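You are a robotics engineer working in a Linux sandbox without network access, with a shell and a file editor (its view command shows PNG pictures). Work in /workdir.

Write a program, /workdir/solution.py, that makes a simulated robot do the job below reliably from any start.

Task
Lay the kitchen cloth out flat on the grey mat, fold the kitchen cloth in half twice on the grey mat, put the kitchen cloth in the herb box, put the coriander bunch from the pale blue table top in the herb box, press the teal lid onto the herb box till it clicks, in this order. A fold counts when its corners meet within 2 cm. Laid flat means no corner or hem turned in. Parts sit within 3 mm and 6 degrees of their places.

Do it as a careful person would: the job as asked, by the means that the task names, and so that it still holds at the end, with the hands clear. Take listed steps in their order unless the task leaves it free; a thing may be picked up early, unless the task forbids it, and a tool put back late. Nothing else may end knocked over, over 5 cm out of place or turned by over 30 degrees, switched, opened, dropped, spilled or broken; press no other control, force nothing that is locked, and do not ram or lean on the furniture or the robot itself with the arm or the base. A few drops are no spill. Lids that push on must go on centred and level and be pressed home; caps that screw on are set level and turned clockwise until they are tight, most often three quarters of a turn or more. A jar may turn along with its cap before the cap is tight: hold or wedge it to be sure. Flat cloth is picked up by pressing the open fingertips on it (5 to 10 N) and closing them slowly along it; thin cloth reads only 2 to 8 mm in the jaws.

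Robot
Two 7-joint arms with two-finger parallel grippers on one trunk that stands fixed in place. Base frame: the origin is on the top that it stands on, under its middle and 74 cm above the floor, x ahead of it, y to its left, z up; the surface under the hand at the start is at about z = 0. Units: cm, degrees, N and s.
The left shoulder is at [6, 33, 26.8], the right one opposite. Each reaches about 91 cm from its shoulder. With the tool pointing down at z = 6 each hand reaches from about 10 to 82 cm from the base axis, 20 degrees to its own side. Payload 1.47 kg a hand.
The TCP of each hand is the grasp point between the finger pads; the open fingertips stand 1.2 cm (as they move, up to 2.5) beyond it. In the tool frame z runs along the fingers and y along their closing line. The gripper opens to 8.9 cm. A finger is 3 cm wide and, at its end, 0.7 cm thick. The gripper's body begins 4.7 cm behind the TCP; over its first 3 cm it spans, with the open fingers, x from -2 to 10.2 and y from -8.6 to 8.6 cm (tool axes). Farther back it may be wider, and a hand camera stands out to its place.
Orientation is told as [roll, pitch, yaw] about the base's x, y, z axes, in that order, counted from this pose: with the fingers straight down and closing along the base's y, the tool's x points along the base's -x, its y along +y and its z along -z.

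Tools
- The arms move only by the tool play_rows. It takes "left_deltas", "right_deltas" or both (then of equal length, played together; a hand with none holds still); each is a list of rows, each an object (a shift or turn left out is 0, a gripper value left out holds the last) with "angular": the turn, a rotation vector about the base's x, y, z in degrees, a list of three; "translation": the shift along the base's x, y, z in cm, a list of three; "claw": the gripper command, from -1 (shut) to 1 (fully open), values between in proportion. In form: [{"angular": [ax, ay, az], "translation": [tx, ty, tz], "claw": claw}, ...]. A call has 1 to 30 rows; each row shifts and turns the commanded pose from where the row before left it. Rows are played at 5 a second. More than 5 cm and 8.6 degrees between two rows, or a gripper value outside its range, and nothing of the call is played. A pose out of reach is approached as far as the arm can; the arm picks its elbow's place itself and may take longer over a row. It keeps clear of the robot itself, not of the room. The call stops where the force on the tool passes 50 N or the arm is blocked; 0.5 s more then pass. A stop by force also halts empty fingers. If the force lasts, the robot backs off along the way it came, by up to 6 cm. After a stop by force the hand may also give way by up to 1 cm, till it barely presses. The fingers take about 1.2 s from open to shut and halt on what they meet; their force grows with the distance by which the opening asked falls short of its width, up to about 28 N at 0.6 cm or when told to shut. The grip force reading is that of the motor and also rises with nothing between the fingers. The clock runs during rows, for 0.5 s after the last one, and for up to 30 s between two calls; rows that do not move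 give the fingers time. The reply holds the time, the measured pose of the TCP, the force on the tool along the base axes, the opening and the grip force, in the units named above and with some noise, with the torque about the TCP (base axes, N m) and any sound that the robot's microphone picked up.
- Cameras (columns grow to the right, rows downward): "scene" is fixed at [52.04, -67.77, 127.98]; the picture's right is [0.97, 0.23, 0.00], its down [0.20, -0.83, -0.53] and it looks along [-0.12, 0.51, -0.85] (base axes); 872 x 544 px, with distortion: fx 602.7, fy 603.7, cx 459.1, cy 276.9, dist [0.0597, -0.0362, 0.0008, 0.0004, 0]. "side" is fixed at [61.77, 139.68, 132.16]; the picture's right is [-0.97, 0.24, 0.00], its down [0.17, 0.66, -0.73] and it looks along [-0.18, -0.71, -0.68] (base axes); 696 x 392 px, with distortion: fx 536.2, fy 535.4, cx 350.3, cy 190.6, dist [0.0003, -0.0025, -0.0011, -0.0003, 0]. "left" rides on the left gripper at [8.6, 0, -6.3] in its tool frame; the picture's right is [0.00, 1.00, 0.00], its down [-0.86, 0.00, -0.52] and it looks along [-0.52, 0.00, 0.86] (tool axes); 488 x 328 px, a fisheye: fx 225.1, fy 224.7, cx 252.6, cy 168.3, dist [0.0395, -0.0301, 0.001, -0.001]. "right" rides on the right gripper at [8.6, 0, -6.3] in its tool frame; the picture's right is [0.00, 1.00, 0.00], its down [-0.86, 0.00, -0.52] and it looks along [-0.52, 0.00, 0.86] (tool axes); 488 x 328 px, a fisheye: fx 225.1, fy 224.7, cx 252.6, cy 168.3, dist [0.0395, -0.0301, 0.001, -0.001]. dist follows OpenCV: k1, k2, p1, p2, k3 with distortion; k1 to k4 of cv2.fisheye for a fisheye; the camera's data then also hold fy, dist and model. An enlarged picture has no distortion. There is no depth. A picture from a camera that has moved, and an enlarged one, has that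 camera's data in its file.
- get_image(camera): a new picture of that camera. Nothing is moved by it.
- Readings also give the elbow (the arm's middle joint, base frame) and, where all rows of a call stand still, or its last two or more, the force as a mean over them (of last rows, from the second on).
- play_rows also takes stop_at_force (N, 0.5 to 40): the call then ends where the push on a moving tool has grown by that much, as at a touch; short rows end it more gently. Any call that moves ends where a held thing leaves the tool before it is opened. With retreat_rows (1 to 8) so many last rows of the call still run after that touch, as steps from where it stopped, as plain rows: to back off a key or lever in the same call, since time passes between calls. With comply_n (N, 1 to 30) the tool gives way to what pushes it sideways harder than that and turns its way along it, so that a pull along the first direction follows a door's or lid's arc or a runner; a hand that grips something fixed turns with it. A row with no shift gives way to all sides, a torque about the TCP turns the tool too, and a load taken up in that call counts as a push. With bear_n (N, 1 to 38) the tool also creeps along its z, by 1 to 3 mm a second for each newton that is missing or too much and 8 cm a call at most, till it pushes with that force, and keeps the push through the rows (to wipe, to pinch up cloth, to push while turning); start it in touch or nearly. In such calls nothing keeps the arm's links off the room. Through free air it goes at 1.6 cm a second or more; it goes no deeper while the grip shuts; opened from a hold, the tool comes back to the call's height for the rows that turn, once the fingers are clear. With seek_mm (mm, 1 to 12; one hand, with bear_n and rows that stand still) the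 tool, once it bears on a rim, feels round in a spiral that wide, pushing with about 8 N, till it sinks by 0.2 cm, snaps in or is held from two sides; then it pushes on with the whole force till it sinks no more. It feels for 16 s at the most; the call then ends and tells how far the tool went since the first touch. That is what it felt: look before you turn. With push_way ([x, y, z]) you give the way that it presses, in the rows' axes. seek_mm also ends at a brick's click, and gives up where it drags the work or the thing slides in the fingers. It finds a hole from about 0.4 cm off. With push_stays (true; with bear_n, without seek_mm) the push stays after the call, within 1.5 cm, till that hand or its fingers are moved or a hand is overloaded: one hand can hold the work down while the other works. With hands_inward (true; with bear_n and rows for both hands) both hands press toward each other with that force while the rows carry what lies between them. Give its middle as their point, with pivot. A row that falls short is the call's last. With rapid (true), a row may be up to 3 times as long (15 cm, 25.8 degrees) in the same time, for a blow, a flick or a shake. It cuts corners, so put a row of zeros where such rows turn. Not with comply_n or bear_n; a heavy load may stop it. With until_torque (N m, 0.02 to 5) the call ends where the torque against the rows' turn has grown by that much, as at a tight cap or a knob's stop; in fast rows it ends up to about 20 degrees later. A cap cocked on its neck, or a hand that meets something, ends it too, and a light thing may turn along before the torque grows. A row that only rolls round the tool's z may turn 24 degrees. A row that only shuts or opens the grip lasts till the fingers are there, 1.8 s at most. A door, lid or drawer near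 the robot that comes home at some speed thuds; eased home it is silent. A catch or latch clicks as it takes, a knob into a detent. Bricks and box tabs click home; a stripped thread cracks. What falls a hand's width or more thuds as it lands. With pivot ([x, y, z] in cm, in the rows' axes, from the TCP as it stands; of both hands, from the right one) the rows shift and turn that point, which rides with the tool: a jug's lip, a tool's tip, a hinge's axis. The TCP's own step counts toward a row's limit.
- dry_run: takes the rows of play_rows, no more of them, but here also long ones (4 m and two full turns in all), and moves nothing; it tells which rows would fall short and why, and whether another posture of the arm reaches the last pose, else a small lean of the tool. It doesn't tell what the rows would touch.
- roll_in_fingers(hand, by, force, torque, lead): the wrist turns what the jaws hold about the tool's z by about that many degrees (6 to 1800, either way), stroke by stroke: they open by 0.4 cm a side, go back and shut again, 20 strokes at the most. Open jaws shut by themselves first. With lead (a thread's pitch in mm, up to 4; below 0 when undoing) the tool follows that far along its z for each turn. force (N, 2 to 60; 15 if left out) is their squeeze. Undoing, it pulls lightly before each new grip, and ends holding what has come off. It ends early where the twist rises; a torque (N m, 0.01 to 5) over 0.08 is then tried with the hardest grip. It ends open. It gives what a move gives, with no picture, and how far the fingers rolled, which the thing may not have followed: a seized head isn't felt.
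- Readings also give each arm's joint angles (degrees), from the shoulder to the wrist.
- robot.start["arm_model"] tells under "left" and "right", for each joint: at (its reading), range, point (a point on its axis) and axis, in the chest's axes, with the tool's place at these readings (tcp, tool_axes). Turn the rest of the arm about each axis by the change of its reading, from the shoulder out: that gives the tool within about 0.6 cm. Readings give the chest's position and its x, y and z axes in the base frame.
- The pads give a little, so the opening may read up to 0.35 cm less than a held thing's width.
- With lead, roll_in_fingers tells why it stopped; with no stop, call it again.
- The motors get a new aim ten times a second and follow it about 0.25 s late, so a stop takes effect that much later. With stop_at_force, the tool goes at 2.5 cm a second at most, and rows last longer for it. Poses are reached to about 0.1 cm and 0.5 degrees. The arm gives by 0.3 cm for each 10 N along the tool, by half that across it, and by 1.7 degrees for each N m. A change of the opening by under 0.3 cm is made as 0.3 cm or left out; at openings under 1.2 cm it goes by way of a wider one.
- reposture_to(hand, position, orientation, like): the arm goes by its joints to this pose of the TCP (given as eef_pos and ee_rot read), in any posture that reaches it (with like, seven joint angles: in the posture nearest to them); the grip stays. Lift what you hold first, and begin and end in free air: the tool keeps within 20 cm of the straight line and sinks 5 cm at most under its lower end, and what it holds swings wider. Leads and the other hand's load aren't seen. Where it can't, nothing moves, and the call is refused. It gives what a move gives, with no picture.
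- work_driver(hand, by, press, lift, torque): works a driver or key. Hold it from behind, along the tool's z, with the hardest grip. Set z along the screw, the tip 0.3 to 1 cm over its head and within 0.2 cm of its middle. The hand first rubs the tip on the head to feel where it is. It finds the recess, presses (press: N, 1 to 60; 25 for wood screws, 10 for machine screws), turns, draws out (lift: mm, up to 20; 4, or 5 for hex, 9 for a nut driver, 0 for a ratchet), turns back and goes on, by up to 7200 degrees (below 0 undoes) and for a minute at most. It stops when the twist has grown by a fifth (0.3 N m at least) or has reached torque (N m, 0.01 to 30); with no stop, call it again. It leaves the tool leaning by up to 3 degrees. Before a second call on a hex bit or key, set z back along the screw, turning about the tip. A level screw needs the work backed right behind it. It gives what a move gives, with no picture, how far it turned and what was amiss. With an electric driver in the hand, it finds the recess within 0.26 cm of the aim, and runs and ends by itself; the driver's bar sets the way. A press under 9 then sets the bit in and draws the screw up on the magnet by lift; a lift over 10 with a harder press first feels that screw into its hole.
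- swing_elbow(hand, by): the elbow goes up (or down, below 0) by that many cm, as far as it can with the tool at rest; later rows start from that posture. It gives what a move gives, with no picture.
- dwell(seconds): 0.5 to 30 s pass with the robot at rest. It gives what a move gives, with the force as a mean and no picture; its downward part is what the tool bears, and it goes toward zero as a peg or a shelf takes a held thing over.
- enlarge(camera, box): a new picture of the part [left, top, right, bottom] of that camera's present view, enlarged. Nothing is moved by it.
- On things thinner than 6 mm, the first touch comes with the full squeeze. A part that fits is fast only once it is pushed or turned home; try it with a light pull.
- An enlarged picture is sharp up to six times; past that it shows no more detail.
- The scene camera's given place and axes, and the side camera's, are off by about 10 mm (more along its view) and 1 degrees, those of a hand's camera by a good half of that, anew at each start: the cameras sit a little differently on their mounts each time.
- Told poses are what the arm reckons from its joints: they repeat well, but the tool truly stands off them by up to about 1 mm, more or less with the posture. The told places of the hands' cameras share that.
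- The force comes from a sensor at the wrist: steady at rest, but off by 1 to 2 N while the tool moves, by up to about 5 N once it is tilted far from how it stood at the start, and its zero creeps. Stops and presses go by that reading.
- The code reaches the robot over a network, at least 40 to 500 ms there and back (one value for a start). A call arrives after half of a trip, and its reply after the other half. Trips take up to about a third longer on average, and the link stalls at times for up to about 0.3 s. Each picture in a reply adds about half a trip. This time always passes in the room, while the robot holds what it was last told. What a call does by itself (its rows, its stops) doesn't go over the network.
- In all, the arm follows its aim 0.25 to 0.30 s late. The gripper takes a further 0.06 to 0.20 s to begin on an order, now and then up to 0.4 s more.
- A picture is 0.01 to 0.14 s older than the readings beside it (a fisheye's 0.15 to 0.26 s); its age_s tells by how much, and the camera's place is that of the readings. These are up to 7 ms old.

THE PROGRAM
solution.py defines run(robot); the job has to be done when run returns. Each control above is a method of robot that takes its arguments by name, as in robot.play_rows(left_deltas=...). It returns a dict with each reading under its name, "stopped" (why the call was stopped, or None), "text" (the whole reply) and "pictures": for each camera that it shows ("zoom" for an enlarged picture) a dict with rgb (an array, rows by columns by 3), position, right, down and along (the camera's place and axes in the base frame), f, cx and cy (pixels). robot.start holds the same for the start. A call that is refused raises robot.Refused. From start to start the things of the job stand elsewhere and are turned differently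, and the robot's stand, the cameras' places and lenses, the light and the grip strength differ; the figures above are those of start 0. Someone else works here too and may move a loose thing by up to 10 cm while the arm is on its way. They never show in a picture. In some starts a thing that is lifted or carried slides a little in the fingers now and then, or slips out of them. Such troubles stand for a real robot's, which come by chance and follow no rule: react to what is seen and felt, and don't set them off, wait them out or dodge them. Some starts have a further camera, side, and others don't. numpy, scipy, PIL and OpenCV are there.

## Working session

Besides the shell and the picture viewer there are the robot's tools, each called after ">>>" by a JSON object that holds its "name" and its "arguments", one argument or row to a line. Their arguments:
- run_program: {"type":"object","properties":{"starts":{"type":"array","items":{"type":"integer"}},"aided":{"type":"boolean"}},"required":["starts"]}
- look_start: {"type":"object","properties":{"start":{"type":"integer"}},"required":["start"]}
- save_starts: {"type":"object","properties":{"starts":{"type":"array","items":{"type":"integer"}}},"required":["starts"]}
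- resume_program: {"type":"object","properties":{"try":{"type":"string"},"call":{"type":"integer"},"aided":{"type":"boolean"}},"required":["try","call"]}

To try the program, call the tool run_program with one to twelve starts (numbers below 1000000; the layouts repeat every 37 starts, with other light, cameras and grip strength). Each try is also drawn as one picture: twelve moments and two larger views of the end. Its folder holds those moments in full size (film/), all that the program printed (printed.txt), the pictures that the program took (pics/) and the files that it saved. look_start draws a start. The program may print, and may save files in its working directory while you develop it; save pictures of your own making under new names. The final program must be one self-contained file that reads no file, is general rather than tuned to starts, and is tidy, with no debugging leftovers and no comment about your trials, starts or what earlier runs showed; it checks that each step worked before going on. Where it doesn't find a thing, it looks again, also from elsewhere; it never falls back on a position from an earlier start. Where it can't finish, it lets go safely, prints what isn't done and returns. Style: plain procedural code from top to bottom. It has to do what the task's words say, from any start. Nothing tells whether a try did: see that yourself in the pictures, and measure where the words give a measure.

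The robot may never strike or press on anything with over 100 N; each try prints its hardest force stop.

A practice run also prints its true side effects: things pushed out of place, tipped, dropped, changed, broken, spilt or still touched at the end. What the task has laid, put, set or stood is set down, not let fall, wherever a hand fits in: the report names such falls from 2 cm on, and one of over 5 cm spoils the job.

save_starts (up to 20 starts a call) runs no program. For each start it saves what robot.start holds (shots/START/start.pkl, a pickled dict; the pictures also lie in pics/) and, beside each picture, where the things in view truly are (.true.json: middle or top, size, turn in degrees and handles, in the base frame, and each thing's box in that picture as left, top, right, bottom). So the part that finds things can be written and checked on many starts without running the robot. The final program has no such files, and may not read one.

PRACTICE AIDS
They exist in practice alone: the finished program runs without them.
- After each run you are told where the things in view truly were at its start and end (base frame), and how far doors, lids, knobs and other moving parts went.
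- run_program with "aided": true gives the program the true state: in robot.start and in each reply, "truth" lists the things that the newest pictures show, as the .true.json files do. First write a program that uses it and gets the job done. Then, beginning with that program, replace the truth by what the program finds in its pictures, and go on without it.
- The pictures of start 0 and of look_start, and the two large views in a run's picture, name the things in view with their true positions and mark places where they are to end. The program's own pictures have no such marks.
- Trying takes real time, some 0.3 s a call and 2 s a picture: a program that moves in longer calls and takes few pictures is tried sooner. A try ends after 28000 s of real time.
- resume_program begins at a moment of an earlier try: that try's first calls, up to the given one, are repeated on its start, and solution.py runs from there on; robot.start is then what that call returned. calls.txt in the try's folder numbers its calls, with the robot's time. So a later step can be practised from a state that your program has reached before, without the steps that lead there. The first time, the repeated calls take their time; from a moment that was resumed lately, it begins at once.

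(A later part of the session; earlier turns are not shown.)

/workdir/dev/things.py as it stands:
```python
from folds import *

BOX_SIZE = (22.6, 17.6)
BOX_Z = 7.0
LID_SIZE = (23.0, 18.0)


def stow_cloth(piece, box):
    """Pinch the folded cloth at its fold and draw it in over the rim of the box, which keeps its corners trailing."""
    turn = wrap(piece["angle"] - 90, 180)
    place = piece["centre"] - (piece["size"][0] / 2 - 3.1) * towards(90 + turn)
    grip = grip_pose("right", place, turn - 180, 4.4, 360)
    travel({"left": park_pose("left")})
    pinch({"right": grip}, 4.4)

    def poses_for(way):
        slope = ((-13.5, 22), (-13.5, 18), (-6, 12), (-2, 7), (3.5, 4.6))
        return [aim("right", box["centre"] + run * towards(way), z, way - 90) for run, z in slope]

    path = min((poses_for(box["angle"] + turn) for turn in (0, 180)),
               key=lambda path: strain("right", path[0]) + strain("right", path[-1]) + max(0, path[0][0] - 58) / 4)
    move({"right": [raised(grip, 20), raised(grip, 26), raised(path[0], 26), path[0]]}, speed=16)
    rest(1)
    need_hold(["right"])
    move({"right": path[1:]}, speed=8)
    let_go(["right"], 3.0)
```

>>> {"name": "run_program", "arguments": {
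  "starts": [0,1,2,3,4,5,6,15,16,19,22,28],
  "aided": true
}}

```text
start 0: the program ran to its end; ended at 397 s after 175 calls; force stops 0; side effects: none; picture: runs/098_start0/film.png
truly, at the start (base frame, cm): kitchen cloth middle [22.4, 43.4, 2.2], its own corners [[18.7, 34.4, 0.1], [26.0, 35.6, 0.1], [20.3, 49.4, 0.1], [11.0, 45.9, 0.1]], 24% lying open; grey mat top [36.4, 8.0, 0.3], turned -90.0 degrees; herb box top [46.2, -27.1, 0.4], turned -82.0 degrees; coriander bunch middle [10.9, -16.0, 1.7], turned -116.0 degrees; herb box middle [46.2, -27.1, 3.5], turned -82.0 degrees; herb box lid middle [55.4, 43.7, 1.8], turned 127.0 degrees; rack post middle [40.4, -45.0, 10.1], turned -90.0 degrees; rack post middle [34.4, -45.0, 10.1], turned -90.0 degrees; rack post middle [28.4, -45.0, 10.1], turned -90.0 degrees
truly, at the end (base frame, cm): kitchen cloth middle [36.9, 7.6, 0.5], its own corners [[48.7, -7.6, 0.4], [26.0, -6.9, 1.3], [24.8, 23.3, 1.5], [49.5, 23.7, 0.4]], 92% lying open; grey mat top [36.4, 8.0, 0.3], turned -90.0 degrees; herb box top [46.2, -27.1, 0.4], turned -82.0 degrees; coriander bunch middle [10.9, -16.0, 1.7], turned -116.0 degrees; herb box middle [46.2, -27.1, 3.5], turned -82.0 degrees; herb box lid middle [55.4, 43.7, 1.8], turned 127.0 degrees; rack post middle [34.4, -45.0, 10.1], turned -90.0 degrees; rack post middle [40.4, -45.0, 10.1], turned -90.0 degrees; rack post middle [28.4, -45.0, 10.1], turned -90.0 degrees; rack post middle [22.4, -45.0, 10.1], turned -90.0 degrees; post holder middle [31.4, -45.0, 1.8], turned -90.0 degrees; yellow basket middle [33.4, -59.5, 3.1], turned 0.0 degrees
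[0.24] p 0.47 t0 e1 r30/0.25 t2 e1 l36/0.15 apexl u0.97 y6 layl-1 c0.2 p 0.36 gap26.3 [0.44] p 0.36 t0 e10 r35/0.15 t3 e2 l33/0.72 t2 e1 l32/0.00 t3 e1 l33/0.29 apexl u0.99 y14 layl-1 c0.2 p 0.97 gap30.4 [0.68] laylr+1 c0.1 p 0.29 0.25 gap23.7 [0.92] pull0 39.7/40.5 g1.2 CAP t 396.3 calls 175

start 1: the program ran to its end; ended at 272 s after 116 calls; force stops 2, the hardest at 50 N; side effects: hb cloth is still touched; picture: runs/098_start1/film.png
truly, at the start (base frame, cm): kitchen cloth middle [21.1, 43.7, 1.9], its own corners [[19.0, 33.5, 0.1], [29.5, 37.1, 1.5], [22.2, 51.3, 1.1], [11.4, 42.3, 0.1]], 25% lying open; grey mat top [36.4, 8.0, 0.3], turned -90.0 degrees; herb box top [51.4, -23.4, 0.4], turned -171.0 degrees; coriander bunch middle [26.7, -31.9, 1.7], turned 135.0 degrees; herb box middle [51.4, -23.4, 3.5], turned -171.0 degrees; herb box lid middle [54.1, 41.0, 1.8], turned 87.0 degrees
truly, at the end (base frame, cm): kitchen cloth middle [37.2, 6.9, 1.0], its own corners [[32.6, 14.9, 0.4], [38.0, 16.9, 0.4], [36.7, 17.8, 0.4], [32.8, 14.7, 0.9]], 28% lying open; grey mat top [36.4, 8.0, 0.3], turned -90.0 degrees; herb box top [51.4, -23.4, 0.4], turned -171.0 degrees; coriander bunch middle [26.7, -31.9, 1.7], turned 135.0 degrees; herb box middle [51.4, -23.4, 3.5], turned -171.0 degrees; herb box lid middle [54.1, 41.0, 1.8], turned 87.0 degrees; rack post middle [34.4, -45.0, 10.1], turned -90.0 degrees; rack post middle [40.4, -45.0, 10.1], turned -90.0 degrees; rack post middle [28.4, -45.0, 10.1], turned -90.0 degrees; rack post middle [22.4, -45.0, 10.1], turned -90.0 degrees; post holder middle [31.4, -45.0, 1.8], turned -90.0 degrees; yellow basket middle [33.4, -59.5, 3.1], turned 0.0 degrees
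[0.25] p 0.97 t0 e0 r33/0.20 t2 e1 l35/0.16 apexl u0.96 y4 layl-1 c0.2 p 0.23 gap26.9 [0.9] pull1 39.9/38.8 g1.2 [0.89] pull0 37.3/41.2 g0.2 [0.96] pull0 39.9/41.5 g0.2 [1.0] FLAT@97 [41.0, 41.7] [41.5, 41.0] p 0.23 0.23 [0.5] STRIP@108 [[0.1, -0.1, 0.4], [-0.1, -0.8, 0.7]] [32.5, 12.9] p 0.82 EXC Trouble("the arms are in each other's way") t 271.9 calls 116

start 2: the program ran to its end; ended at 394 s after 175 calls; force stops 0; side effects: hb cloth is still touched; picture: runs/098_start2/film.png
truly, at the start (base frame, cm): kitchen cloth middle [22.8, 50.1, 2.0], its own corners [[19.9, 41.9, 0.1], [29.1, 44.3, 0.1], [22.7, 57.7, 2.6], [11.8, 46.4, 0.1]], 27% lying open; grey mat top [36.4, 18.0, 0.3], turned -90.0 degrees; herb box top [40.3, -17.1, 0.4], turned -103.0 degrees; coriander bunch middle [16.9, -13.6, 1.7], turned 44.0 degrees; herb box middle [40.3, -17.1, 3.5], turned -103.0 degrees; herb box lid middle [54.2, 47.3, 1.8], turned 146.0 degrees
truly, at the end (base frame, cm): kitchen cloth middle [28.1, 15.6, 30.3], its own corners [[25.8, 19.7, 20.3], [29.0, 11.1, 11.9], [27.5, 16.9, 25.9], [28.0, 19.2, 47.3]], 16% lying open; grey mat top [36.4, 18.0, 0.3], turned -90.0 degrees; herb box top [40.3, -17.1, 0.4], turned -103.0 degrees; coriander bunch middle [16.9, -13.6, 1.7], turned 44.0 degrees; herb box middle [40.3, -17.1, 3.5], turned -103.0 degrees; herb box lid middle [54.2, 47.3, 1.8], turned 146.0 degrees; rack post middle [40.4, -35.0, 10.1], turned -90.0 degrees; rack post middle [34.4, -35.0, 10.1], turned -90.0 degrees; rack post middle [28.4, -35.0, 10.1], turned -90.0 degrees; rack post middle [22.4, -35.0, 10.1], turned -90.0 degrees; post holder middle [31.4, -35.0, 1.8], turned -90.0 degrees
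[0.27] p 0.67 t0 e1 r33/0.16 t2 e1 l36/0.19 apexl u0.95 y-4 t2 e0 l36/0.24 apexr u0.96 y-4 layr-1 c0.5 p 0.32 gap25.4 [0.51] p 0.32 t2 e2 r40/0.16 t0 e3 l35/0.19 apexl u0.98 y-4 notip notip notip TROUBLE(no tip of the hanging cloth is to be seen) [0.21] p 0.99 CAP t 394.3 calls 175

start 3: the program ran to its end; ended at 451 s after 175 calls; force stops 0; side effects: hb cloth is still touched; picture: runs/098_start3/film.png
truly, at the start (base frame, cm): kitchen cloth middle [32.7, 44.7, 2.1], its own corners [[30.0, 35.9, 0.7], [38.6, 39.2, 0.1], [35.3, 54.7, 0.4], [21.9, 41.5, 0.1]], 27% lying open; grey mat top [36.4, 8.0, 0.3], turned -90.0 degrees; herb box top [46.5, -26.5, 0.4], turned -89.0 degrees; coriander bunch middle [18.8, -23.2, 1.7], turned 83.0 degrees; herb box middle [46.5, -26.5, 3.5], turned -89.0 degrees; herb box lid middle [56.0, 41.4, 1.8], turned -89.0 degrees
truly, at the end (base frame, cm): kitchen cloth middle [34.8, 4.8, 35.2], its own corners [[41.9, 2.6, 36.4], [35.0, 8.8, 52.1], [33.6, 7.1, 22.9], [36.4, 3.0, 16.2]], 14% lying open; grey mat top [36.4, 8.0, 0.3], turned -90.0 degrees; herb box top [46.5, -26.5, 0.4], turned -89.0 degrees; coriander bunch middle [18.8, -23.2, 1.7], turned 83.0 degrees; herb box middle [46.5, -26.5, 3.5], turned -89.0 degrees; herb box lid middle [56.0, 41.4, 1.8], turned -89.0 degrees; rack post middle [40.4, -45.0, 10.1], turned -90.0 degrees; rack post middle [34.4, -45.0, 10.1], turned -90.0 degrees; rack post middle [28.4, -45.0, 10.1], turned -90.0 degrees; rack post middle [22.4, -45.0, 10.1], turned -90.0 degrees; post holder middle [31.4, -45.0, 1.8], turned -90.0 degrees
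[0.27] p 0.23 t0 e1 r36/0.20 t2 e1 l36/0.23 apexl u0.97 y-4 t3 e4 l24/0.23 t0 e1 r22/0.32 t3 e9 l20/0.23 t0 e2 r20/0.35 TROUBLE(the cloth does not come to hang from one corner) [0.28] p 0.35 t3 e1 r27/0.20 t1 e1 l32/0.17 CAP t 451.3 calls 175

start 4: the program ran to its end; ended at 406 s after 175 calls; force stops 0; side effects: hb cloth is still touched; picture: runs/098_start4/film.png
truly, at the start (base frame, cm): kitchen cloth middle [23.2, 41.8, 1.7], its own corners [[16.8, 34.8, 0.1], [25.2, 31.7, 0.1], [29.5, 47.7, 0.1], [17.4, 52.8, 0.2]], 32% lying open; grey mat top [36.4, 8.0, 0.3], turned -90.0 degrees; herb box top [47.1, -27.7, 0.4], turned 24.0 degrees; coriander bunch middle [10.6, -13.5, 1.7], turned -72.0 degrees; herb box middle [47.1, -27.7, 3.5], turned 24.0 degrees; herb box lid middle [54.4, 41.9, 1.8], turned -167.0 degrees
truly, at the end (base frame, cm): kitchen cloth middle [42.7, 10.3, 34.9], its own corners [[43.5, 5.5, 33.8], [40.5, 7.3, 45.0], [45.4, 10.2, 22.5], [41.9, 15.6, 18.3]], 12% lying open; grey mat top [36.4, 8.0, 0.3], turned -90.0 degrees; herb box top [47.1, -27.7, 0.4], turned 24.0 degrees; coriander bunch middle [10.6, -13.5, 1.7], turned -72.0 degrees; herb box middle [47.1, -27.7, 3.5], turned 24.0 degrees; herb box lid middle [54.4, 41.9, 1.8], turned -167.0 degrees; rack post middle [40.4, -45.0, 10.1], turned -90.0 degrees; rack post middle [34.4, -45.0, 10.1], turned -90.0 degrees; rack post middle [28.4, -45.0, 10.1], turned -90.0 degrees; rack post middle [22.4, -45.0, 10.1], turned -90.0 degrees; post holder middle [31.4, -45.0, 1.8], turned -90.0 degrees
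[0.32] p 0.88 t1 e1 r30/0.32 t3 e2 l34/0.20 apexl none t3 e2 l33/0.20 apexl none t3 e1 l34/0.20 apexl none t3 e1 l33/0.00 t3 e1 l35/0.96 apexl none t3 e1 l34/0.28 apexl u0.62 y-10 TROUBLE(no corner of the cloth comes to lie bare) [0.19] p 0.32 CAP t 405.7 calls 175

start 5: the program ran to its end; ended at 270 s after 106 calls; force stops 2, the hardest at 50 N; side effects: hb cloth is still touched; picture: runs/098_start5/film.png
truly, at the start (base frame, cm): kitchen cloth middle [21.6, 44.0, 1.8], its own corners [[18.4, 34.1, 0.3], [28.0, 36.6, 0.1], [23.1, 52.3, 0.2], [15.6, 43.4, 0.3]], 26% lying open; grey mat top [36.4, 8.0, 0.3], turned -90.0 degrees; herb box top [50.5, -28.6, 0.4], turned -165.0 degrees; coriander bunch middle [24.8, -31.5, 1.7], turned -65.0 degrees; herb box middle [50.5, -28.6, 3.5], turned -165.0 degrees; herb box lid middle [60.4, 42.6, 1.8], turned 97.0 degrees; rack post middle [40.4, -45.0, 10.1], turned -90.0 degrees; rack post middle [34.4, -45.0, 10.1], turned -90.0 degrees; rack post middle [28.4, -45.0, 10.1], turned -90.0 degrees
truly, at the end (base frame, cm): kitchen cloth middle [37.8, 6.9, 1.1], its own corners [[32.5, 14.9, 0.4], [38.9, 17.1, 0.4], [43.3, 17.7, 0.4], [34.1, 15.1, 0.5]], 32% lying open; grey mat top [36.4, 8.0, 0.3], turned -90.0 degrees; herb box top [50.5, -28.6, 0.4], turned -165.0 degrees; coriander bunch middle [24.8, -31.5, 1.7], turned -65.0 degrees; herb box middle [50.5, -28.6, 3.5], turned -165.0 degrees; herb box lid middle [60.4, 42.6, 1.8], turned 97.0 degrees; rack post middle [34.4, -45.0, 10.1], turned -90.0 degrees; rack post middle [40.4, -45.0, 10.1], turned -90.0 degrees; rack post middle [28.4, -45.0, 10.1], turned -90.0 degrees; rack post middle [22.4, -45.0, 10.1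], turned -90.0 degrees; post holder middle [31.4, -45.0, 1.8], turned -90.0 degrees; yellow basket middle [33.4, -59.5, 3.1], turned 0.0 degrees
[0.26] p 0.3 t0 e1 r28/0.15 t2 e1 l34/0.15 apexl u0.99 y4 layl-1 c0.3 p 0.37 gap25.4 [0.91] pull0 38.9/41.0 g1.1 [0.97] pull0 40.3/41.0 g0.6 [0.99] FLAT@87 [41.1, 41.2] [41.2, 41.2] p 0.22 0.22 [0.51] STRIP@98 [[-0.1, -0.1, 0.2], [-0.2, -0.5, 0.0]] [32.4, 12.9] p 0.7 EXC Trouble("the arms are in each other's way") t 270.0 calls 106

start 6: the program ran to its end; ended at 393 s after 175 calls; force stops 1, the hardest at 50 N; side effects: hb cloth is still touched; picture: runs/098_start6/film.png
truly, at the start (base frame, cm): kitchen cloth middle [22.2, 53.1, 2.0], its own corners [[15.8, 45.2, 0.4], [24.5, 43.8, 0.1], [25.4, 60.9, 0.1], [12.0, 54.1, 0.1]], 25% lying open; grey mat top [36.4, 18.0, 0.3], turned -90.0 degrees; herb box top [50.8, -15.8, 0.4], turned 44.0 degrees; coriander bunch middle [16.1, -19.7, 1.7], turned 36.0 degrees; herb box middle [50.8, -15.8, 3.5], turned 44.0 degrees; herb box lid middle [52.7, 57.0, 1.8], turned 134.0 degrees; rack post middle [40.4, -35.0, 10.1], turned -90.0 degrees; rack post middle [34.4, -35.0, 10.1], turned -90.0 degrees
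truly, at the end (base frame, cm): kitchen cloth middle [42.1, 18.4, 36.3], its own corners [[45.4, 11.1, 33.1], [42.0, 16.3, 55.7], [46.9, 8.2, 28.8], [38.8, 22.1, 18.6]], 16% lying open; grey mat top [36.4, 18.0, 0.3], turned -90.0 degrees; herb box top [50.9, -16.1, 0.4], turned 43.0 degrees; coriander bunch middle [16.1, -19.7, 1.7], turned 36.0 degrees; herb box middle [50.9, -16.1, 3.5], turned 43.0 degrees; herb box lid middle [52.7, 57.0, 1.8], turned 134.0 degrees; rack post middle [40.4, -35.0, 10.1], turned -88.0 degrees; rack post middle [34.4, -35.0, 10.1], turned -90.0 degrees; rack post middle [28.4, -35.0, 10.1], turned -90.0 degrees; rack post middle [22.4, -35.0, 10.1], turned -90.0 degrees
[0.25] p 0.41 t0 e1 r29/0.24 t2 e1 l37/0.15 apexl u0.96 y-5 t2 e4 l35/0.20 apexr u0.97 y-5 layr-1 c0.5 p 0.32 gap24.9 [0.81] pull1 36.5/39.4 g3.7 [0.86] pull0 37.7/39.4 g0.8 [0.87] pull1 39.4/38.3 g1.1 [0.95] pull0 39.8/41.1 g0.6 [0.92] pull1 40.0/39.5 g0.3 [0.97] laylr+1 c0.0 p 0.27 0.15 TROUBLE(stopped in row 3 (right hand): the held thing left the tool;) [0.5] p 0.27 TROUBLE(stopped in row 24 (right hand): the arm was blocked (forearm) [0.26] p 0.77 t3 e8 CAP t 393.4 calls 175

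start 15: the program ran to its end; ended at 396 s after 175 calls; force stops 0; side effects: hb cloth is still touched; picture: runs/098_start15/film.png
truly, at the start (base frame, cm): kitchen cloth middle [26.5, 73.0, 2.0], its own corners [[24.8, 63.5, 0.1], [32.1, 67.5, 0.1], [25.7, 79.1, 2.8], [14.5, 72.5, 0.1]], 27% lying open; grey mat top [36.4, 38.0, 0.3], turned -90.0 degrees; herb box top [47.8, 2.5, 0.4], turned 92.0 degrees; coriander bunch middle [18.7, 14.0, 1.7], turned 65.0 degrees; herb box middle [47.8, 2.5, 3.5], turned 92.0 degrees; herb box lid middle [56.7, 67.4, 1.8], turned 150.0 degrees; rack post middle [40.4, -15.0, 10.1], turned -90.0 degrees; rack post middle [34.4, -15.0, 10.1], turned -90.0 degrees; rack post middle [28.4, -15.0, 10.1], turned -90.0 degrees; rack post middle [22.4, -15.0, 10.1], turned -90.0 degrees; post holder middle [31.4, -15.0, 1.8], turned -90.0 degrees; yellow basket middle [33.4, -29.5, 3.1], turned 0.0 degrees
truly, at the end (base frame, cm): kitchen cloth middle [37.2, 43.6, 25.4], its own corners [[40.1, 48.4, 23.9], [42.7, 47.3, 40.3], [32.9, 46.3, 14.6], [34.2, 35.0, 7.8]], 15% lying open; grey mat top [36.4, 38.0, 0.3], turned -90.0 degrees; herb box top [47.8, 2.5, 0.4], turned 92.0 degrees; coriander bunch middle [18.7, 14.0, 1.7], turned 65.0 degrees; herb box middle [47.8, 2.5, 3.5], turned 92.0 degrees; herb box lid middle [56.7, 67.4, 1.8], turned 150.0 degrees; rack post middle [34.4, -15.0, 10.1], turned -90.0 degrees; rack post middle [40.4, -15.0, 10.1], turned -90.0 degrees; rack post middle [28.4, -15.0, 10.1], turned -90.0 degrees; rack post middle [22.4, -15.0, 10.1], turned -90.0 degrees; post holder middle [31.4, -15.0, 1.8], turned -90.0 degrees; yellow basket middle [33.4, -29.5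, 3.1], turned 0.0 degrees
[0.27] p 1.0 t0 e1 r26/0.23 t2 e1 l35/0.16 apexl u0.99 y1 layl-1 c0.5 p 0.29 gap25.2 [0.69] p 0.29 notip notip notip TROUBLE(no tip of the hanging cloth is to be seen) [0.34] p 0.23 t3 e1 r38/0.16 t1 e3 l36/0.16 apexl u0.94 y5 layl-1 c0.4 p 0.48 gap23.1 [0.38] p 0.2 CAP t 396.1 calls 175

start 16: the program ran to its end; ended at 419 s after 175 calls; force stops 0; side effects: none; picture: runs/098_start16/film.png
truly, at the start (base frame, cm): kitchen cloth middle [23.9, 46.5, 2.0], its own corners [[23.9, 36.9, 0.3], [31.3, 41.9, 0.1], [23.3, 55.9, 0.1], [15.0, 42.9, 0.1]], 25% lying open; grey mat top [31.4, 13.0, 0.3], turned -90.0 degrees; herb box top [39.2, -21.9, 0.4], turned -77.0 degrees; coriander bunch middle [13.1, -15.1, 1.7], turned 88.0 degrees; herb box middle [39.2, -21.9, 3.5], turned -77.0 degrees; herb box lid middle [53.2, 44.6, 1.8], turned 29.0 degrees; rack post middle [35.4, -40.0, 10.1], turned -90.0 degrees; rack post middle [29.4, -40.0, 10.1], turned -90.0 degrees
truly, at the end (base frame, cm): kitchen cloth middle [32.4, 14.3, 0.5], its own corners [[43.6, 0.0, 0.4], [19.4, -0.7, 1.3], [20.7, 31.2, 0.9], [45.7, 29.9, 1.1]], 97% lying open; grey mat top [31.4, 13.0, 0.3], turned -90.0 degrees; herb box top [39.6, -23.1, 0.4], turned -81.0 degrees; coriander bunch middle [13.1, -15.1, 1.7], turned 88.0 degrees; herb box middle [39.6, -23.1, 3.5], turned -81.0 degrees; herb box lid middle [53.2, 44.6, 1.8], turned 29.0 degrees; rack post middle [35.4, -40.0, 10.1], turned -90.0 degrees; rack post middle [29.4, -40.0, 10.1], turned -90.0 degrees; post holder middle [26.4, -40.0, 1.8], turned -90.0 degrees; rack post middle [23.4, -40.0, 10.1], turned -90.0 degrees
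[0.25] p 1.16 t1 e6 r21/0.00 t0 e1 r27/0.20 t3 e7 l24/0.00 t2 e0 l35/0.20 apexl u0.96 y-5 t3 e2 l24/0.32 t0 e0 r26/0.15 t2 e0 l33/0.24 apexr u0.88 y-4 layr-1 c0.8 p 0.28 gap25.0 [0.92] pull0 39.7/40.2 g1.0 [0.9] laylr+1 c0.0 p 0.48 0.28 gap23.7 CAP t 418.8 calls 175

start 19: the program ran to its end; ended at 410 s after 175 calls; force stops 0; side effects: hb cloth is still touched; picture: runs/098_start19/film.png
truly, at the start (base frame, cm): kitchen cloth middle [29.2, 33.0, 2.1], its own corners [[23.4, 24.8, 0.1], [32.8, 23.0, 0.1], [30.0, 40.4, 0.1], [19.6, 43.3, 1.2]], 30% lying open; grey mat top [36.4, -2.0, 0.3], turned -90.0 degrees; herb box top [43.3, -36.5, 0.4], turned -83.0 degrees; coriander bunch middle [16.4, -20.6, 1.7], turned 89.0 degrees; herb box middle [43.3, -36.5, 3.5], turned -83.0 degrees; herb box lid middle [54.3, 32.2, 1.8], turned -179.0 degrees; rack post middle [40.4, -55.0, 10.1], turned -90.0 degrees; rack post middle [34.4, -55.0, 10.1], turned -90.0 degrees; rack post middle [28.4, -55.0, 10.1], turned -90.0 degrees; rack post middle [22.4, -55.0, 10.1], turned -90.0 degrees
truly, at the end (base frame, cm): kitchen cloth middle [34.7, 9.7, 39.2], its own corners [[37.2, 4.8, 37.1], [34.9, 6.6, 56.6], [28.0, 7.8, 30.4], [36.4, 15.0, 20.1]], 14% lying open; grey mat top [36.4, -2.0, 0.3], turned -90.0 degrees; herb box top [43.3, -36.5, 0.4], turned -83.0 degrees; coriander bunch middle [16.4, -20.6, 1.7], turned 89.0 degrees; herb box middle [43.3, -36.5, 3.5], turned -83.0 degrees; herb box lid middle [54.3, 32.2, 1.8], turned -179.0 degrees
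[0.3] p 1.08 notip t3 e2 r28/0.19 t1 e1 l34/0.25 apexl u0.94 y-5 t1 e1 l35/0.25 apexr none notip notip notip TROUBLE(no tip of the hanging cloth is to be seen) [0.23] p 0.56 t1 e1 r23/0.19 t3 e1 l37/0.19 apexl none t3 e1 CAP t 410.1 calls 175

start 22: the program ran to its end; ended at 373 s after 175 calls; force stops 0; side effects: hb cloth is still touched; picture: runs/098_start22/film.png
truly, at the start (base frame, cm): kitchen cloth middle [30.1, 73.2, 1.9], its own corners [[26.3, 65.3, 1.0], [37.3, 66.5, 0.4], [33.5, 79.4, 0.9], [20.9, 69.6, 0.1]], 26% lying open; grey mat top [36.4, 38.0, 0.3], turned -90.0 degrees; herb box top [43.3, 5.2, 0.4], turned 1.0 degrees; coriander bunch middle [14.3, 5.6, 1.7], turned -146.0 degrees; herb box middle [43.3, 5.2, 3.5], turned 1.0 degrees; herb box lid middle [58.8, 69.9, 1.8], turned -128.0 degrees; rack post middle [40.4, -15.0, 10.1], turned -90.0 degrees; rack post middle [34.4, -15.0, 10.1], turned -90.0 degrees; rack post middle [28.4, -15.0, 10.1], turned -90.0 degrees; post holder middle [31.4, -15.0, 1.8], turned -90.0 degrees; rack post middle [22.4, -15.0, 10.1], turned -90.0 degrees
truly, at the end (base frame, cm): kitchen cloth middle [31.9, 43.5, 1.0], its own corners [[46.0, 58.9, 1.4], [26.5, 51.1, 0.4], [28.1, 22.3, 1.5], [31.7, 44.1, 0.7]], 38% lying open; grey mat top [36.4, 38.0, 0.3], turned -90.0 degrees; herb box top [43.3, 5.2, 0.4], turned 1.0 degrees; coriander bunch middle [14.3, 5.6, 1.7], turned -146.0 degrees; herb box middle [43.3, 5.2, 3.5], turned 1.0 degrees; herb box lid middle [58.8, 69.9, 1.8], turned -128.0 degrees; post holder middle [31.4, -15.0, 1.8], turned -90.0 degrees; rack post middle [28.4, -15.0, 10.1], turned -90.0 degrees; rack post middle [22.4, -15.0,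 10.1], turned -90.0 degrees; rack post middle [34.4, -15.0, 10.1], turned -90.0 degrees; rack post middle [40.4, -15.0, 10.1], turned -90.0 degrees
[0.26] p 1.05 t2 e7 r27/0.23 t1 e2 l29/0.23 t2 e1 r28/0.23 t0 e1 l34/0.21 apexl u0.96 y8 layl-1 c0.5 p 0.4 gap25.7 [0.43] p 0.32 t2 e0 r39/0.21 t0 e7 l32/0.00 t0 e2 l39/0.13 apexl u0.97 y5 layl-1 c0.2 p 0.27 gap26.9 CAP t 373.4 calls 175

start 28: the program ran to its end; ended at 421 s after 175 calls; force stops 0; side effects: hb cloth is still touched; picture: runs/098_start28/film.png
truly, at the start (base frame, cm): kitchen cloth middle [28.6, 59.3, 1.9], its own corners [[24.2, 50.6, 1.0], [31.8, 51.8, 0.1], [31.6, 67.6, 0.3], [18.4, 69.5, 1.4]], 25% lying open; grey mat top [36.4, 28.0, 0.3], turned -90.0 degrees; herb box top [46.8, -7.1, 0.4], turned -160.0 degrees; coriander bunch middle [25.7, -8.5, 1.7], turned 117.0 degrees; herb box middle [46.8, -7.1, 3.5], turned -160.0 degrees; herb box lid middle [56.0, 64.6, 1.8], turned 32.0 degrees; rack post middle [40.4, -25.0, 10.1], turned -90.0 degrees; rack post middle [34.4, -25.0, 10.1], turned -90.0 degrees; rack post middle [28.4, -25.0, 10.1], turned -90.0 degrees; rack post middle [22.4, -25.0, 10.1], turned -90.0 degrees
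truly, at the end (base frame, cm): kitchen cloth middle [58.2, 28.8, 18.9], its own corners [[60.0, 13.8, 23.9], [57.2, 13.1, 10.1], [59.5, 44.2, 6.7], [57.3, 41.6, 23.9]], 16% lying open; grey mat top [36.4, 28.0, 0.3], turned -90.0 degrees; herb box top [46.8, -7.1, 0.4], turned -160.0 degrees; coriander bunch middle [25.7, -8.5, 1.7], turned 117.0 degrees; herb box middle [46.8, -7.1, 3.5], turned -160.0 degrees; herb box lid middle [56.0, 64.6, 1.8], turned 32.0 degrees
[0.25] p 0.64 t3 e4 r26/0.00 t3 e0 r27/0.20 t1 e2 l38/0.20 apexl u0.97 y3 layl-1 c0.3 p 0.32 gap26.2 [0.93] pull0 40.4/40.3 g1.3 [0.98] pull1 41.3/40.5 g0.9 [0.93] pull0 37.9/41.8 g0.3 [0.97] laylr+1 c0.0 p 0.4 0.2 TROUBLE(stopped in row 4 (right hand): the held thing left the tool;) [0.57] p 0.24 t0 e8 r32/0.24 t2 e1 l35/0.20 apexl u0.81 y9 layl-1 c0.3 p 0.32 CAP t 420.8 calls 175
```

```bash
cd /workdir; ls -l --time-style=full-iso runs/097_start37/solution.py runs/097_start37/log.txt runs/098_start0/solution.py runs/098_start0/log.txt
```

```text
-rw-r--r-- 1 agent agent 13919 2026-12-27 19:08:04.968221104 +0000 runs/097_start37/log.txt
-rw-r--r-- 1 agent agent  4055 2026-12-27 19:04:52.616736038 +0000 runs/097_start37/solution.py
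-rw-r--r-- 1 agent agent 40059 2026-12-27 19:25:40.024210848 +0000 runs/098_start0/log.txt
-rw-r--r-- 1 agent agent  4055 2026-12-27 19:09:36.780082635 +0000 runs/098_start0/solution.py
```

```bash
cd /workdir; ls; wc -l dev/*.py solution.py; cat solution.py; cat dev/drive.py
```

```text
dev
pics
runs
shots
solution.py
start0
    35 dev/air0.py
   528 dev/cloth.py
   486 dev/cloth_v2.py
   525 dev/cloth_v3.py
   442 dev/core.py
    72 dev/dbg.py
    54 dev/drive.py
    64 dev/exp.py
    14 dev/feas.py
    34 dev/folds.py
    21 dev/hang.py
    34 dev/kin.py
     4 dev/last.py
    74 dev/lib0.py
     7 dev/ls.py
    10 dev/mont.py
   295 dev/old_cloth.py
   422 dev/old_core.py
    12 dev/quad.py
    13 dev/shapes.py
    22 dev/show.py
    53 dev/study.py
    26 dev/things.py
    27 dev/tipsdbg.py
    17 dev/tri.py
    10 dev/tri2.py
    44 dev/x0.py
    28 dev/x1.py
    13 dev/zoomc.py
    45 solution.py
  3431 total
import sys; sys.path.insert(0,'/workdir/dev')
from drive import *
def T(name):
    t=truth(name); return t and {'centre':np.array(t['centre'][:2]),'angle':t['yaw'],'z':t['centre'][2],'tilt':t.get('tilt')}
def seek(name,hand,guess,half,z):
    tag(name.split()[-1]); look(hand,guess,half,z); t=T(name); return t
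def said(): return ' | '.join(l for l in now['reading']['text'].split('\n') if not l.startswith(('time_s','left_','right_','chest')))[:260]
def cloth_run():
    P=core.survey(); m=now['mat']['centre']; g=(cloth_places(P) or [m+[-8,32]])[0]
    sh=cloth.flatten(g); note('FLAT@%d'%now['robot'].n,r1(sh['box']['diagonals']),diag()); LOG['cap']+=50
    folds.fold_lengthwise(sh['box']); tag('strip'); sh=cloth.see_cloth(m); note('STRIP@%d'%now['robot'].n,pairs(),r1(sh['box']['size']))
    folds.fold_across(sh['box']); tag('quarter'); sh=cloth.see_cloth(m); note('Q@%d'%now['robot'].n,spr(),r1(sh['box']['size']),tr()['top_z'])
    b=seek('herb box','right',m+[10,-34],24,5)
    things.stow_cloth(sh['box'],b); b2=seek('herb box','right',b['centre'],17,5); note('BOX',spr(),tr()['top_z'],r1(b2['centre']-b['centre']))
def things_run():
    allt=list(now['robot'].truth); core.survey(); m=now['mat']['centre']
    k=seek('coriander bunch','right',m+[-19,-32],22,2)
    if k is None: k=seek('coriander bunch','left',m+[-19,-32],22,2)
    shoot('right')
    b=seek('herb box','right',m+[10,-34],24,5); b=seek('herb box','right',b['centre'],17,7)
    g=grip_pose('right',k['centre'],k['angle'],7.5); note('lean',r1(g[4:]))
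    travel({'right':backed(g,9)},width=7.5); tag('near'); shoot('right'); move({'right':[g]},speed=10); note('off',r1(pose_of('right')-g),r1(force_on('right')))
    set_jaws(['right'],0); note('w',width_of('right')); move({'right':[backed(g,8)]},speed=10)
    p=aim('right',b['centre'],12,b['angle'],period=180); travel({'right':p},height=16); tag('held'); shoot('right'); t=T('coriander bunch'); note('w',width_of('right'),t and (r1(t['centre']-p[:2]),t['z'],t['tilt']))
    move({'right':[raised(p,6)]},speed=10); move({'right':[raised(p,2.6)]},stop_at_force=3); note('z',pose_of('right')[2]); let_go(['right'],width_of('right')+2.5)
    l=seek('herb box lid','left',m+[18,36],24,2); l=seek('herb box lid','left',l['centre'],17,2)
    g=aim('left',l['centre'],7,l['angle'],period=180); travel({'left':g},width=5); tag('near'); shoot('left'); move({'left':[raised(g,2)]},stop_at_force=3); z=pose_of('left')[2]; note('plate',z)
    move({'left':[raised(g,z+1.0)]}); set_jaws(['left'],0); note('w',width_of('left'))
    p=min((aim('left',m+[0,-3],z+1.7,y) for y in range(-330,-60,15)),key=lambda p:abs(p[3]-g[3])/200+strain('left',p)+abs(wrap(p[3]-b['angle'],180))/300)
    travel({'left':p},height=9); move({'left':[raised(p,z)]},stop_at_force=3); let_go(['left'],5)
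    l=seek('herb box lid','right',m+[0,-3],17,2); b=seek('herb box','right',b['centre'],17,7)
    g=min((aim('right',l['centre'],z+1.3,l['angle']+f) for f in(0,180)),key=lambda p:strain('right',p)); travel({'right':g},width=5); set_jaws(['right'],0); note('w',width_of('right'))
    p=min((aim('right',b['centre'],z+9.5,b['angle']+f) for f in(0,180)),key=lambda p:strain('right',p)+abs(p[3]-g[3])/400)
    travel({'right':p},height=z+11); tag('held'); shoot('right'); t=T('herb box lid'); note('lid',t and (r1(t['centre']-b['centre']),wrap(t['angle']-b['angle'],180),t['z'],t['tilt']),r1(pose_of('right')[:3]-p[:3]))
    move({'right':[raised(p,z+5)]},stop_at_force=3); note('touch',pose_of('right')[2],said())
    for n in (12,24,36):
        play({'right':[STILL]*8},bear_n=n); note(n,pose_of('right')[2],said())
        if 'click' in now['reading']['text']: break
    let_go(['right'],5); t=seek('herb box lid','right',b['centre'],17,7); b=T('herb box'); note('end',r1(t['centre']-b['centre']),t['z'],t['tilt'])
def run(robot):
    robot=begin(robot); install(); LOG['cap']=175
    try: things_run() if start_no()>=37 else cloth_run()
    except Cap: note('CAP')
    except Exception as e: note('EXC',repr(e)[:90]); log(traceback.format_exc())
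    finish()
from dbg import *
import cloth,folds,things,traceback,sys
from things import *
S={'n':0,'shape':None,'line':[],'T':None}
def note(*a): t=' '.join(str(x) for x in a); S['line'].append(t); log('NOTE',t)
def tr(): return truth('kitchen cloth') if now['robot'].truth else None
def oc(): return np.array(tr()['own_corners'])
def save(extra=()):
    sh=S['shape']; T=S['T']
    im=draw(sh,extra,'%d.%d %s'%(start_no(),S['n'],T['lies_open'] if T else ''),T['own_corners'] if T else None)
    cv2.imwrite('shape%02d.png'%S['n'],cv2.resize(im,(520,520)))
def seen(r,*a,**k):
    S['n']+=1; S['shape']=r; S['T']=T=tr(); save(); b=r['box']
    log('SEEN',S['n'],'area %.0f'%r['area'],r1(b['size']),'gaps',r1(b['gaps']),'diag',r1(b['diagonals']),r1(b['centre']),'%.1f'%b['angle'],T and (T['lies_open'],T['top_z'],T['own_corners']))
    note('[%s]'%(T['lies_open'] if T else '%.0f'%(r['area']/8.05)))
def tipped(r,pictures,shifts,origin,axes):
    if r is None: note('notip')
    elif tr():
        c=oc()-[shifts[-1],0,0]; d=np.linalg.norm(c-r[0],axis=1); i=d.argmin()
        note('t%d e%.0f'%(i,d[i])); log(r1(r[0]),r1(r[1]),c.tolist())
def taken(r,taker,*a): note('%s%.0f/%.2f'%(taker[0],r,width_of(taker)))
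def install():
    hook(cloth,'put_cloth_down',None,lambda:note('TROUBLE(%s)'%str(sys.exc_info()[1])[:60])); hook(cloth,'pull_corners',None,lambda b,f:note('pull%d %.1f/%.1f g%.1f'%(f,*b['diagonals'],b['gaps'].max())))
    hook(cloth,'lay_cloth',None,lambda p:note('lay%s%+d c%.1f'%(''.join(h[0] for h in p['grips']),np.sign(p['end'][0]-p['start'][0]),p['cost'])))
    hook(core,'survey',lambda r:pickle.dump({'err':now['camera_error'],'mat':now['mat']},open('/workdir/dev/cal/%d.pkl'%start_no(),'wb')))
    hook(cloth,'see_cloth',seen); hook(cloth,'lowest_tip',tipped); hook(cloth,'take_lowest',taken,lambda t,*a:tag('hang'+t[0]))
    hook(cloth,'stretch',lambda r,*a:note('gap%.1f'%r)); hook(cloth,'pinch',lambda r,g,*a:note('p',*[width_of(h) for h in g]))
    hook(cloth,'lay_triangle',lambda r,g:note('apex'+g[0],'none' if r is None else 'u%.2f y%.0f'%(r['upper'],r['at'][1]-now['mat']['centre'][1]-2)),lambda g:tag('tri'))
def finish():
    print(' '.join(S['line']),'t',now['reading']['time_s'],'calls',now['robot'].n)
def variant():
    import fcntl
    with open('/tmp/variant.txt','a+') as f:
        fcntl.flock(f,fcntl.LOCK_EX); f.seek(0); n=len(f.read()); f.write('x')
    return n
def resume(robot):
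    robot=begin(robot); install(); rest(.5)
    import json
    t=pickle.load(open('/workdir/dev/mats.pkl','rb'))[start_no()%37]
    now['mat']={'centre':np.array(t),'angle':90,'size':np.array([39,35.])}
    f='/workdir/dev/cal/%d.pkl'%start_no()
    if os.path.exists(f): c=pickle.load(open(f,'rb')); now['mat']=c['mat']; now['camera_error']=c['err']
    return now['mat']['centre']

def diag(): c=oc()[:,:2]; return r1([np.linalg.norm(c[0]-c[2]),np.linalg.norm(c[1]-c[3])])
def peek(t,centre=None,half=22,cam='scene',z=10):
    tag(t); R=now['robot']; c=now['mat']['centre'] if centre is None else centre
    if cam not in S: S[cam]=R.start.get('pictures',{}).get(cam) or R.r.get_image(camera=cam)['pictures'][cam]
    p=S[cam]; u=project(p,[c[0],c[1],z]); d=half*p['f']/np.linalg.norm(p['position']-np.r_[c[:2],z]); h,w=p['rgb'].shape[:2]
    R.enlarge(camera=cam,box=[int(max(u[0]-d,0)),int(max(u[1]-d,0)),int(min(u[0]+d,w)),int(min(u[1]+d,h))])
def spr():
    c=oc(); return 'spread %.1f %.1f'%(max(np.linalg.norm(a-b) for a in c for b in c),max(np.linalg.norm((a-b)[:2]) for a in c for b in c))
def pairs():
    c=oc(); return [r1(c[i]-c[j]) for i,j in min((((0,1),(3,2)),((0,3),(1,2))),key=lambda q:sum(np.linalg.norm(c[i]-c[j]) for i,j in q))]
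```

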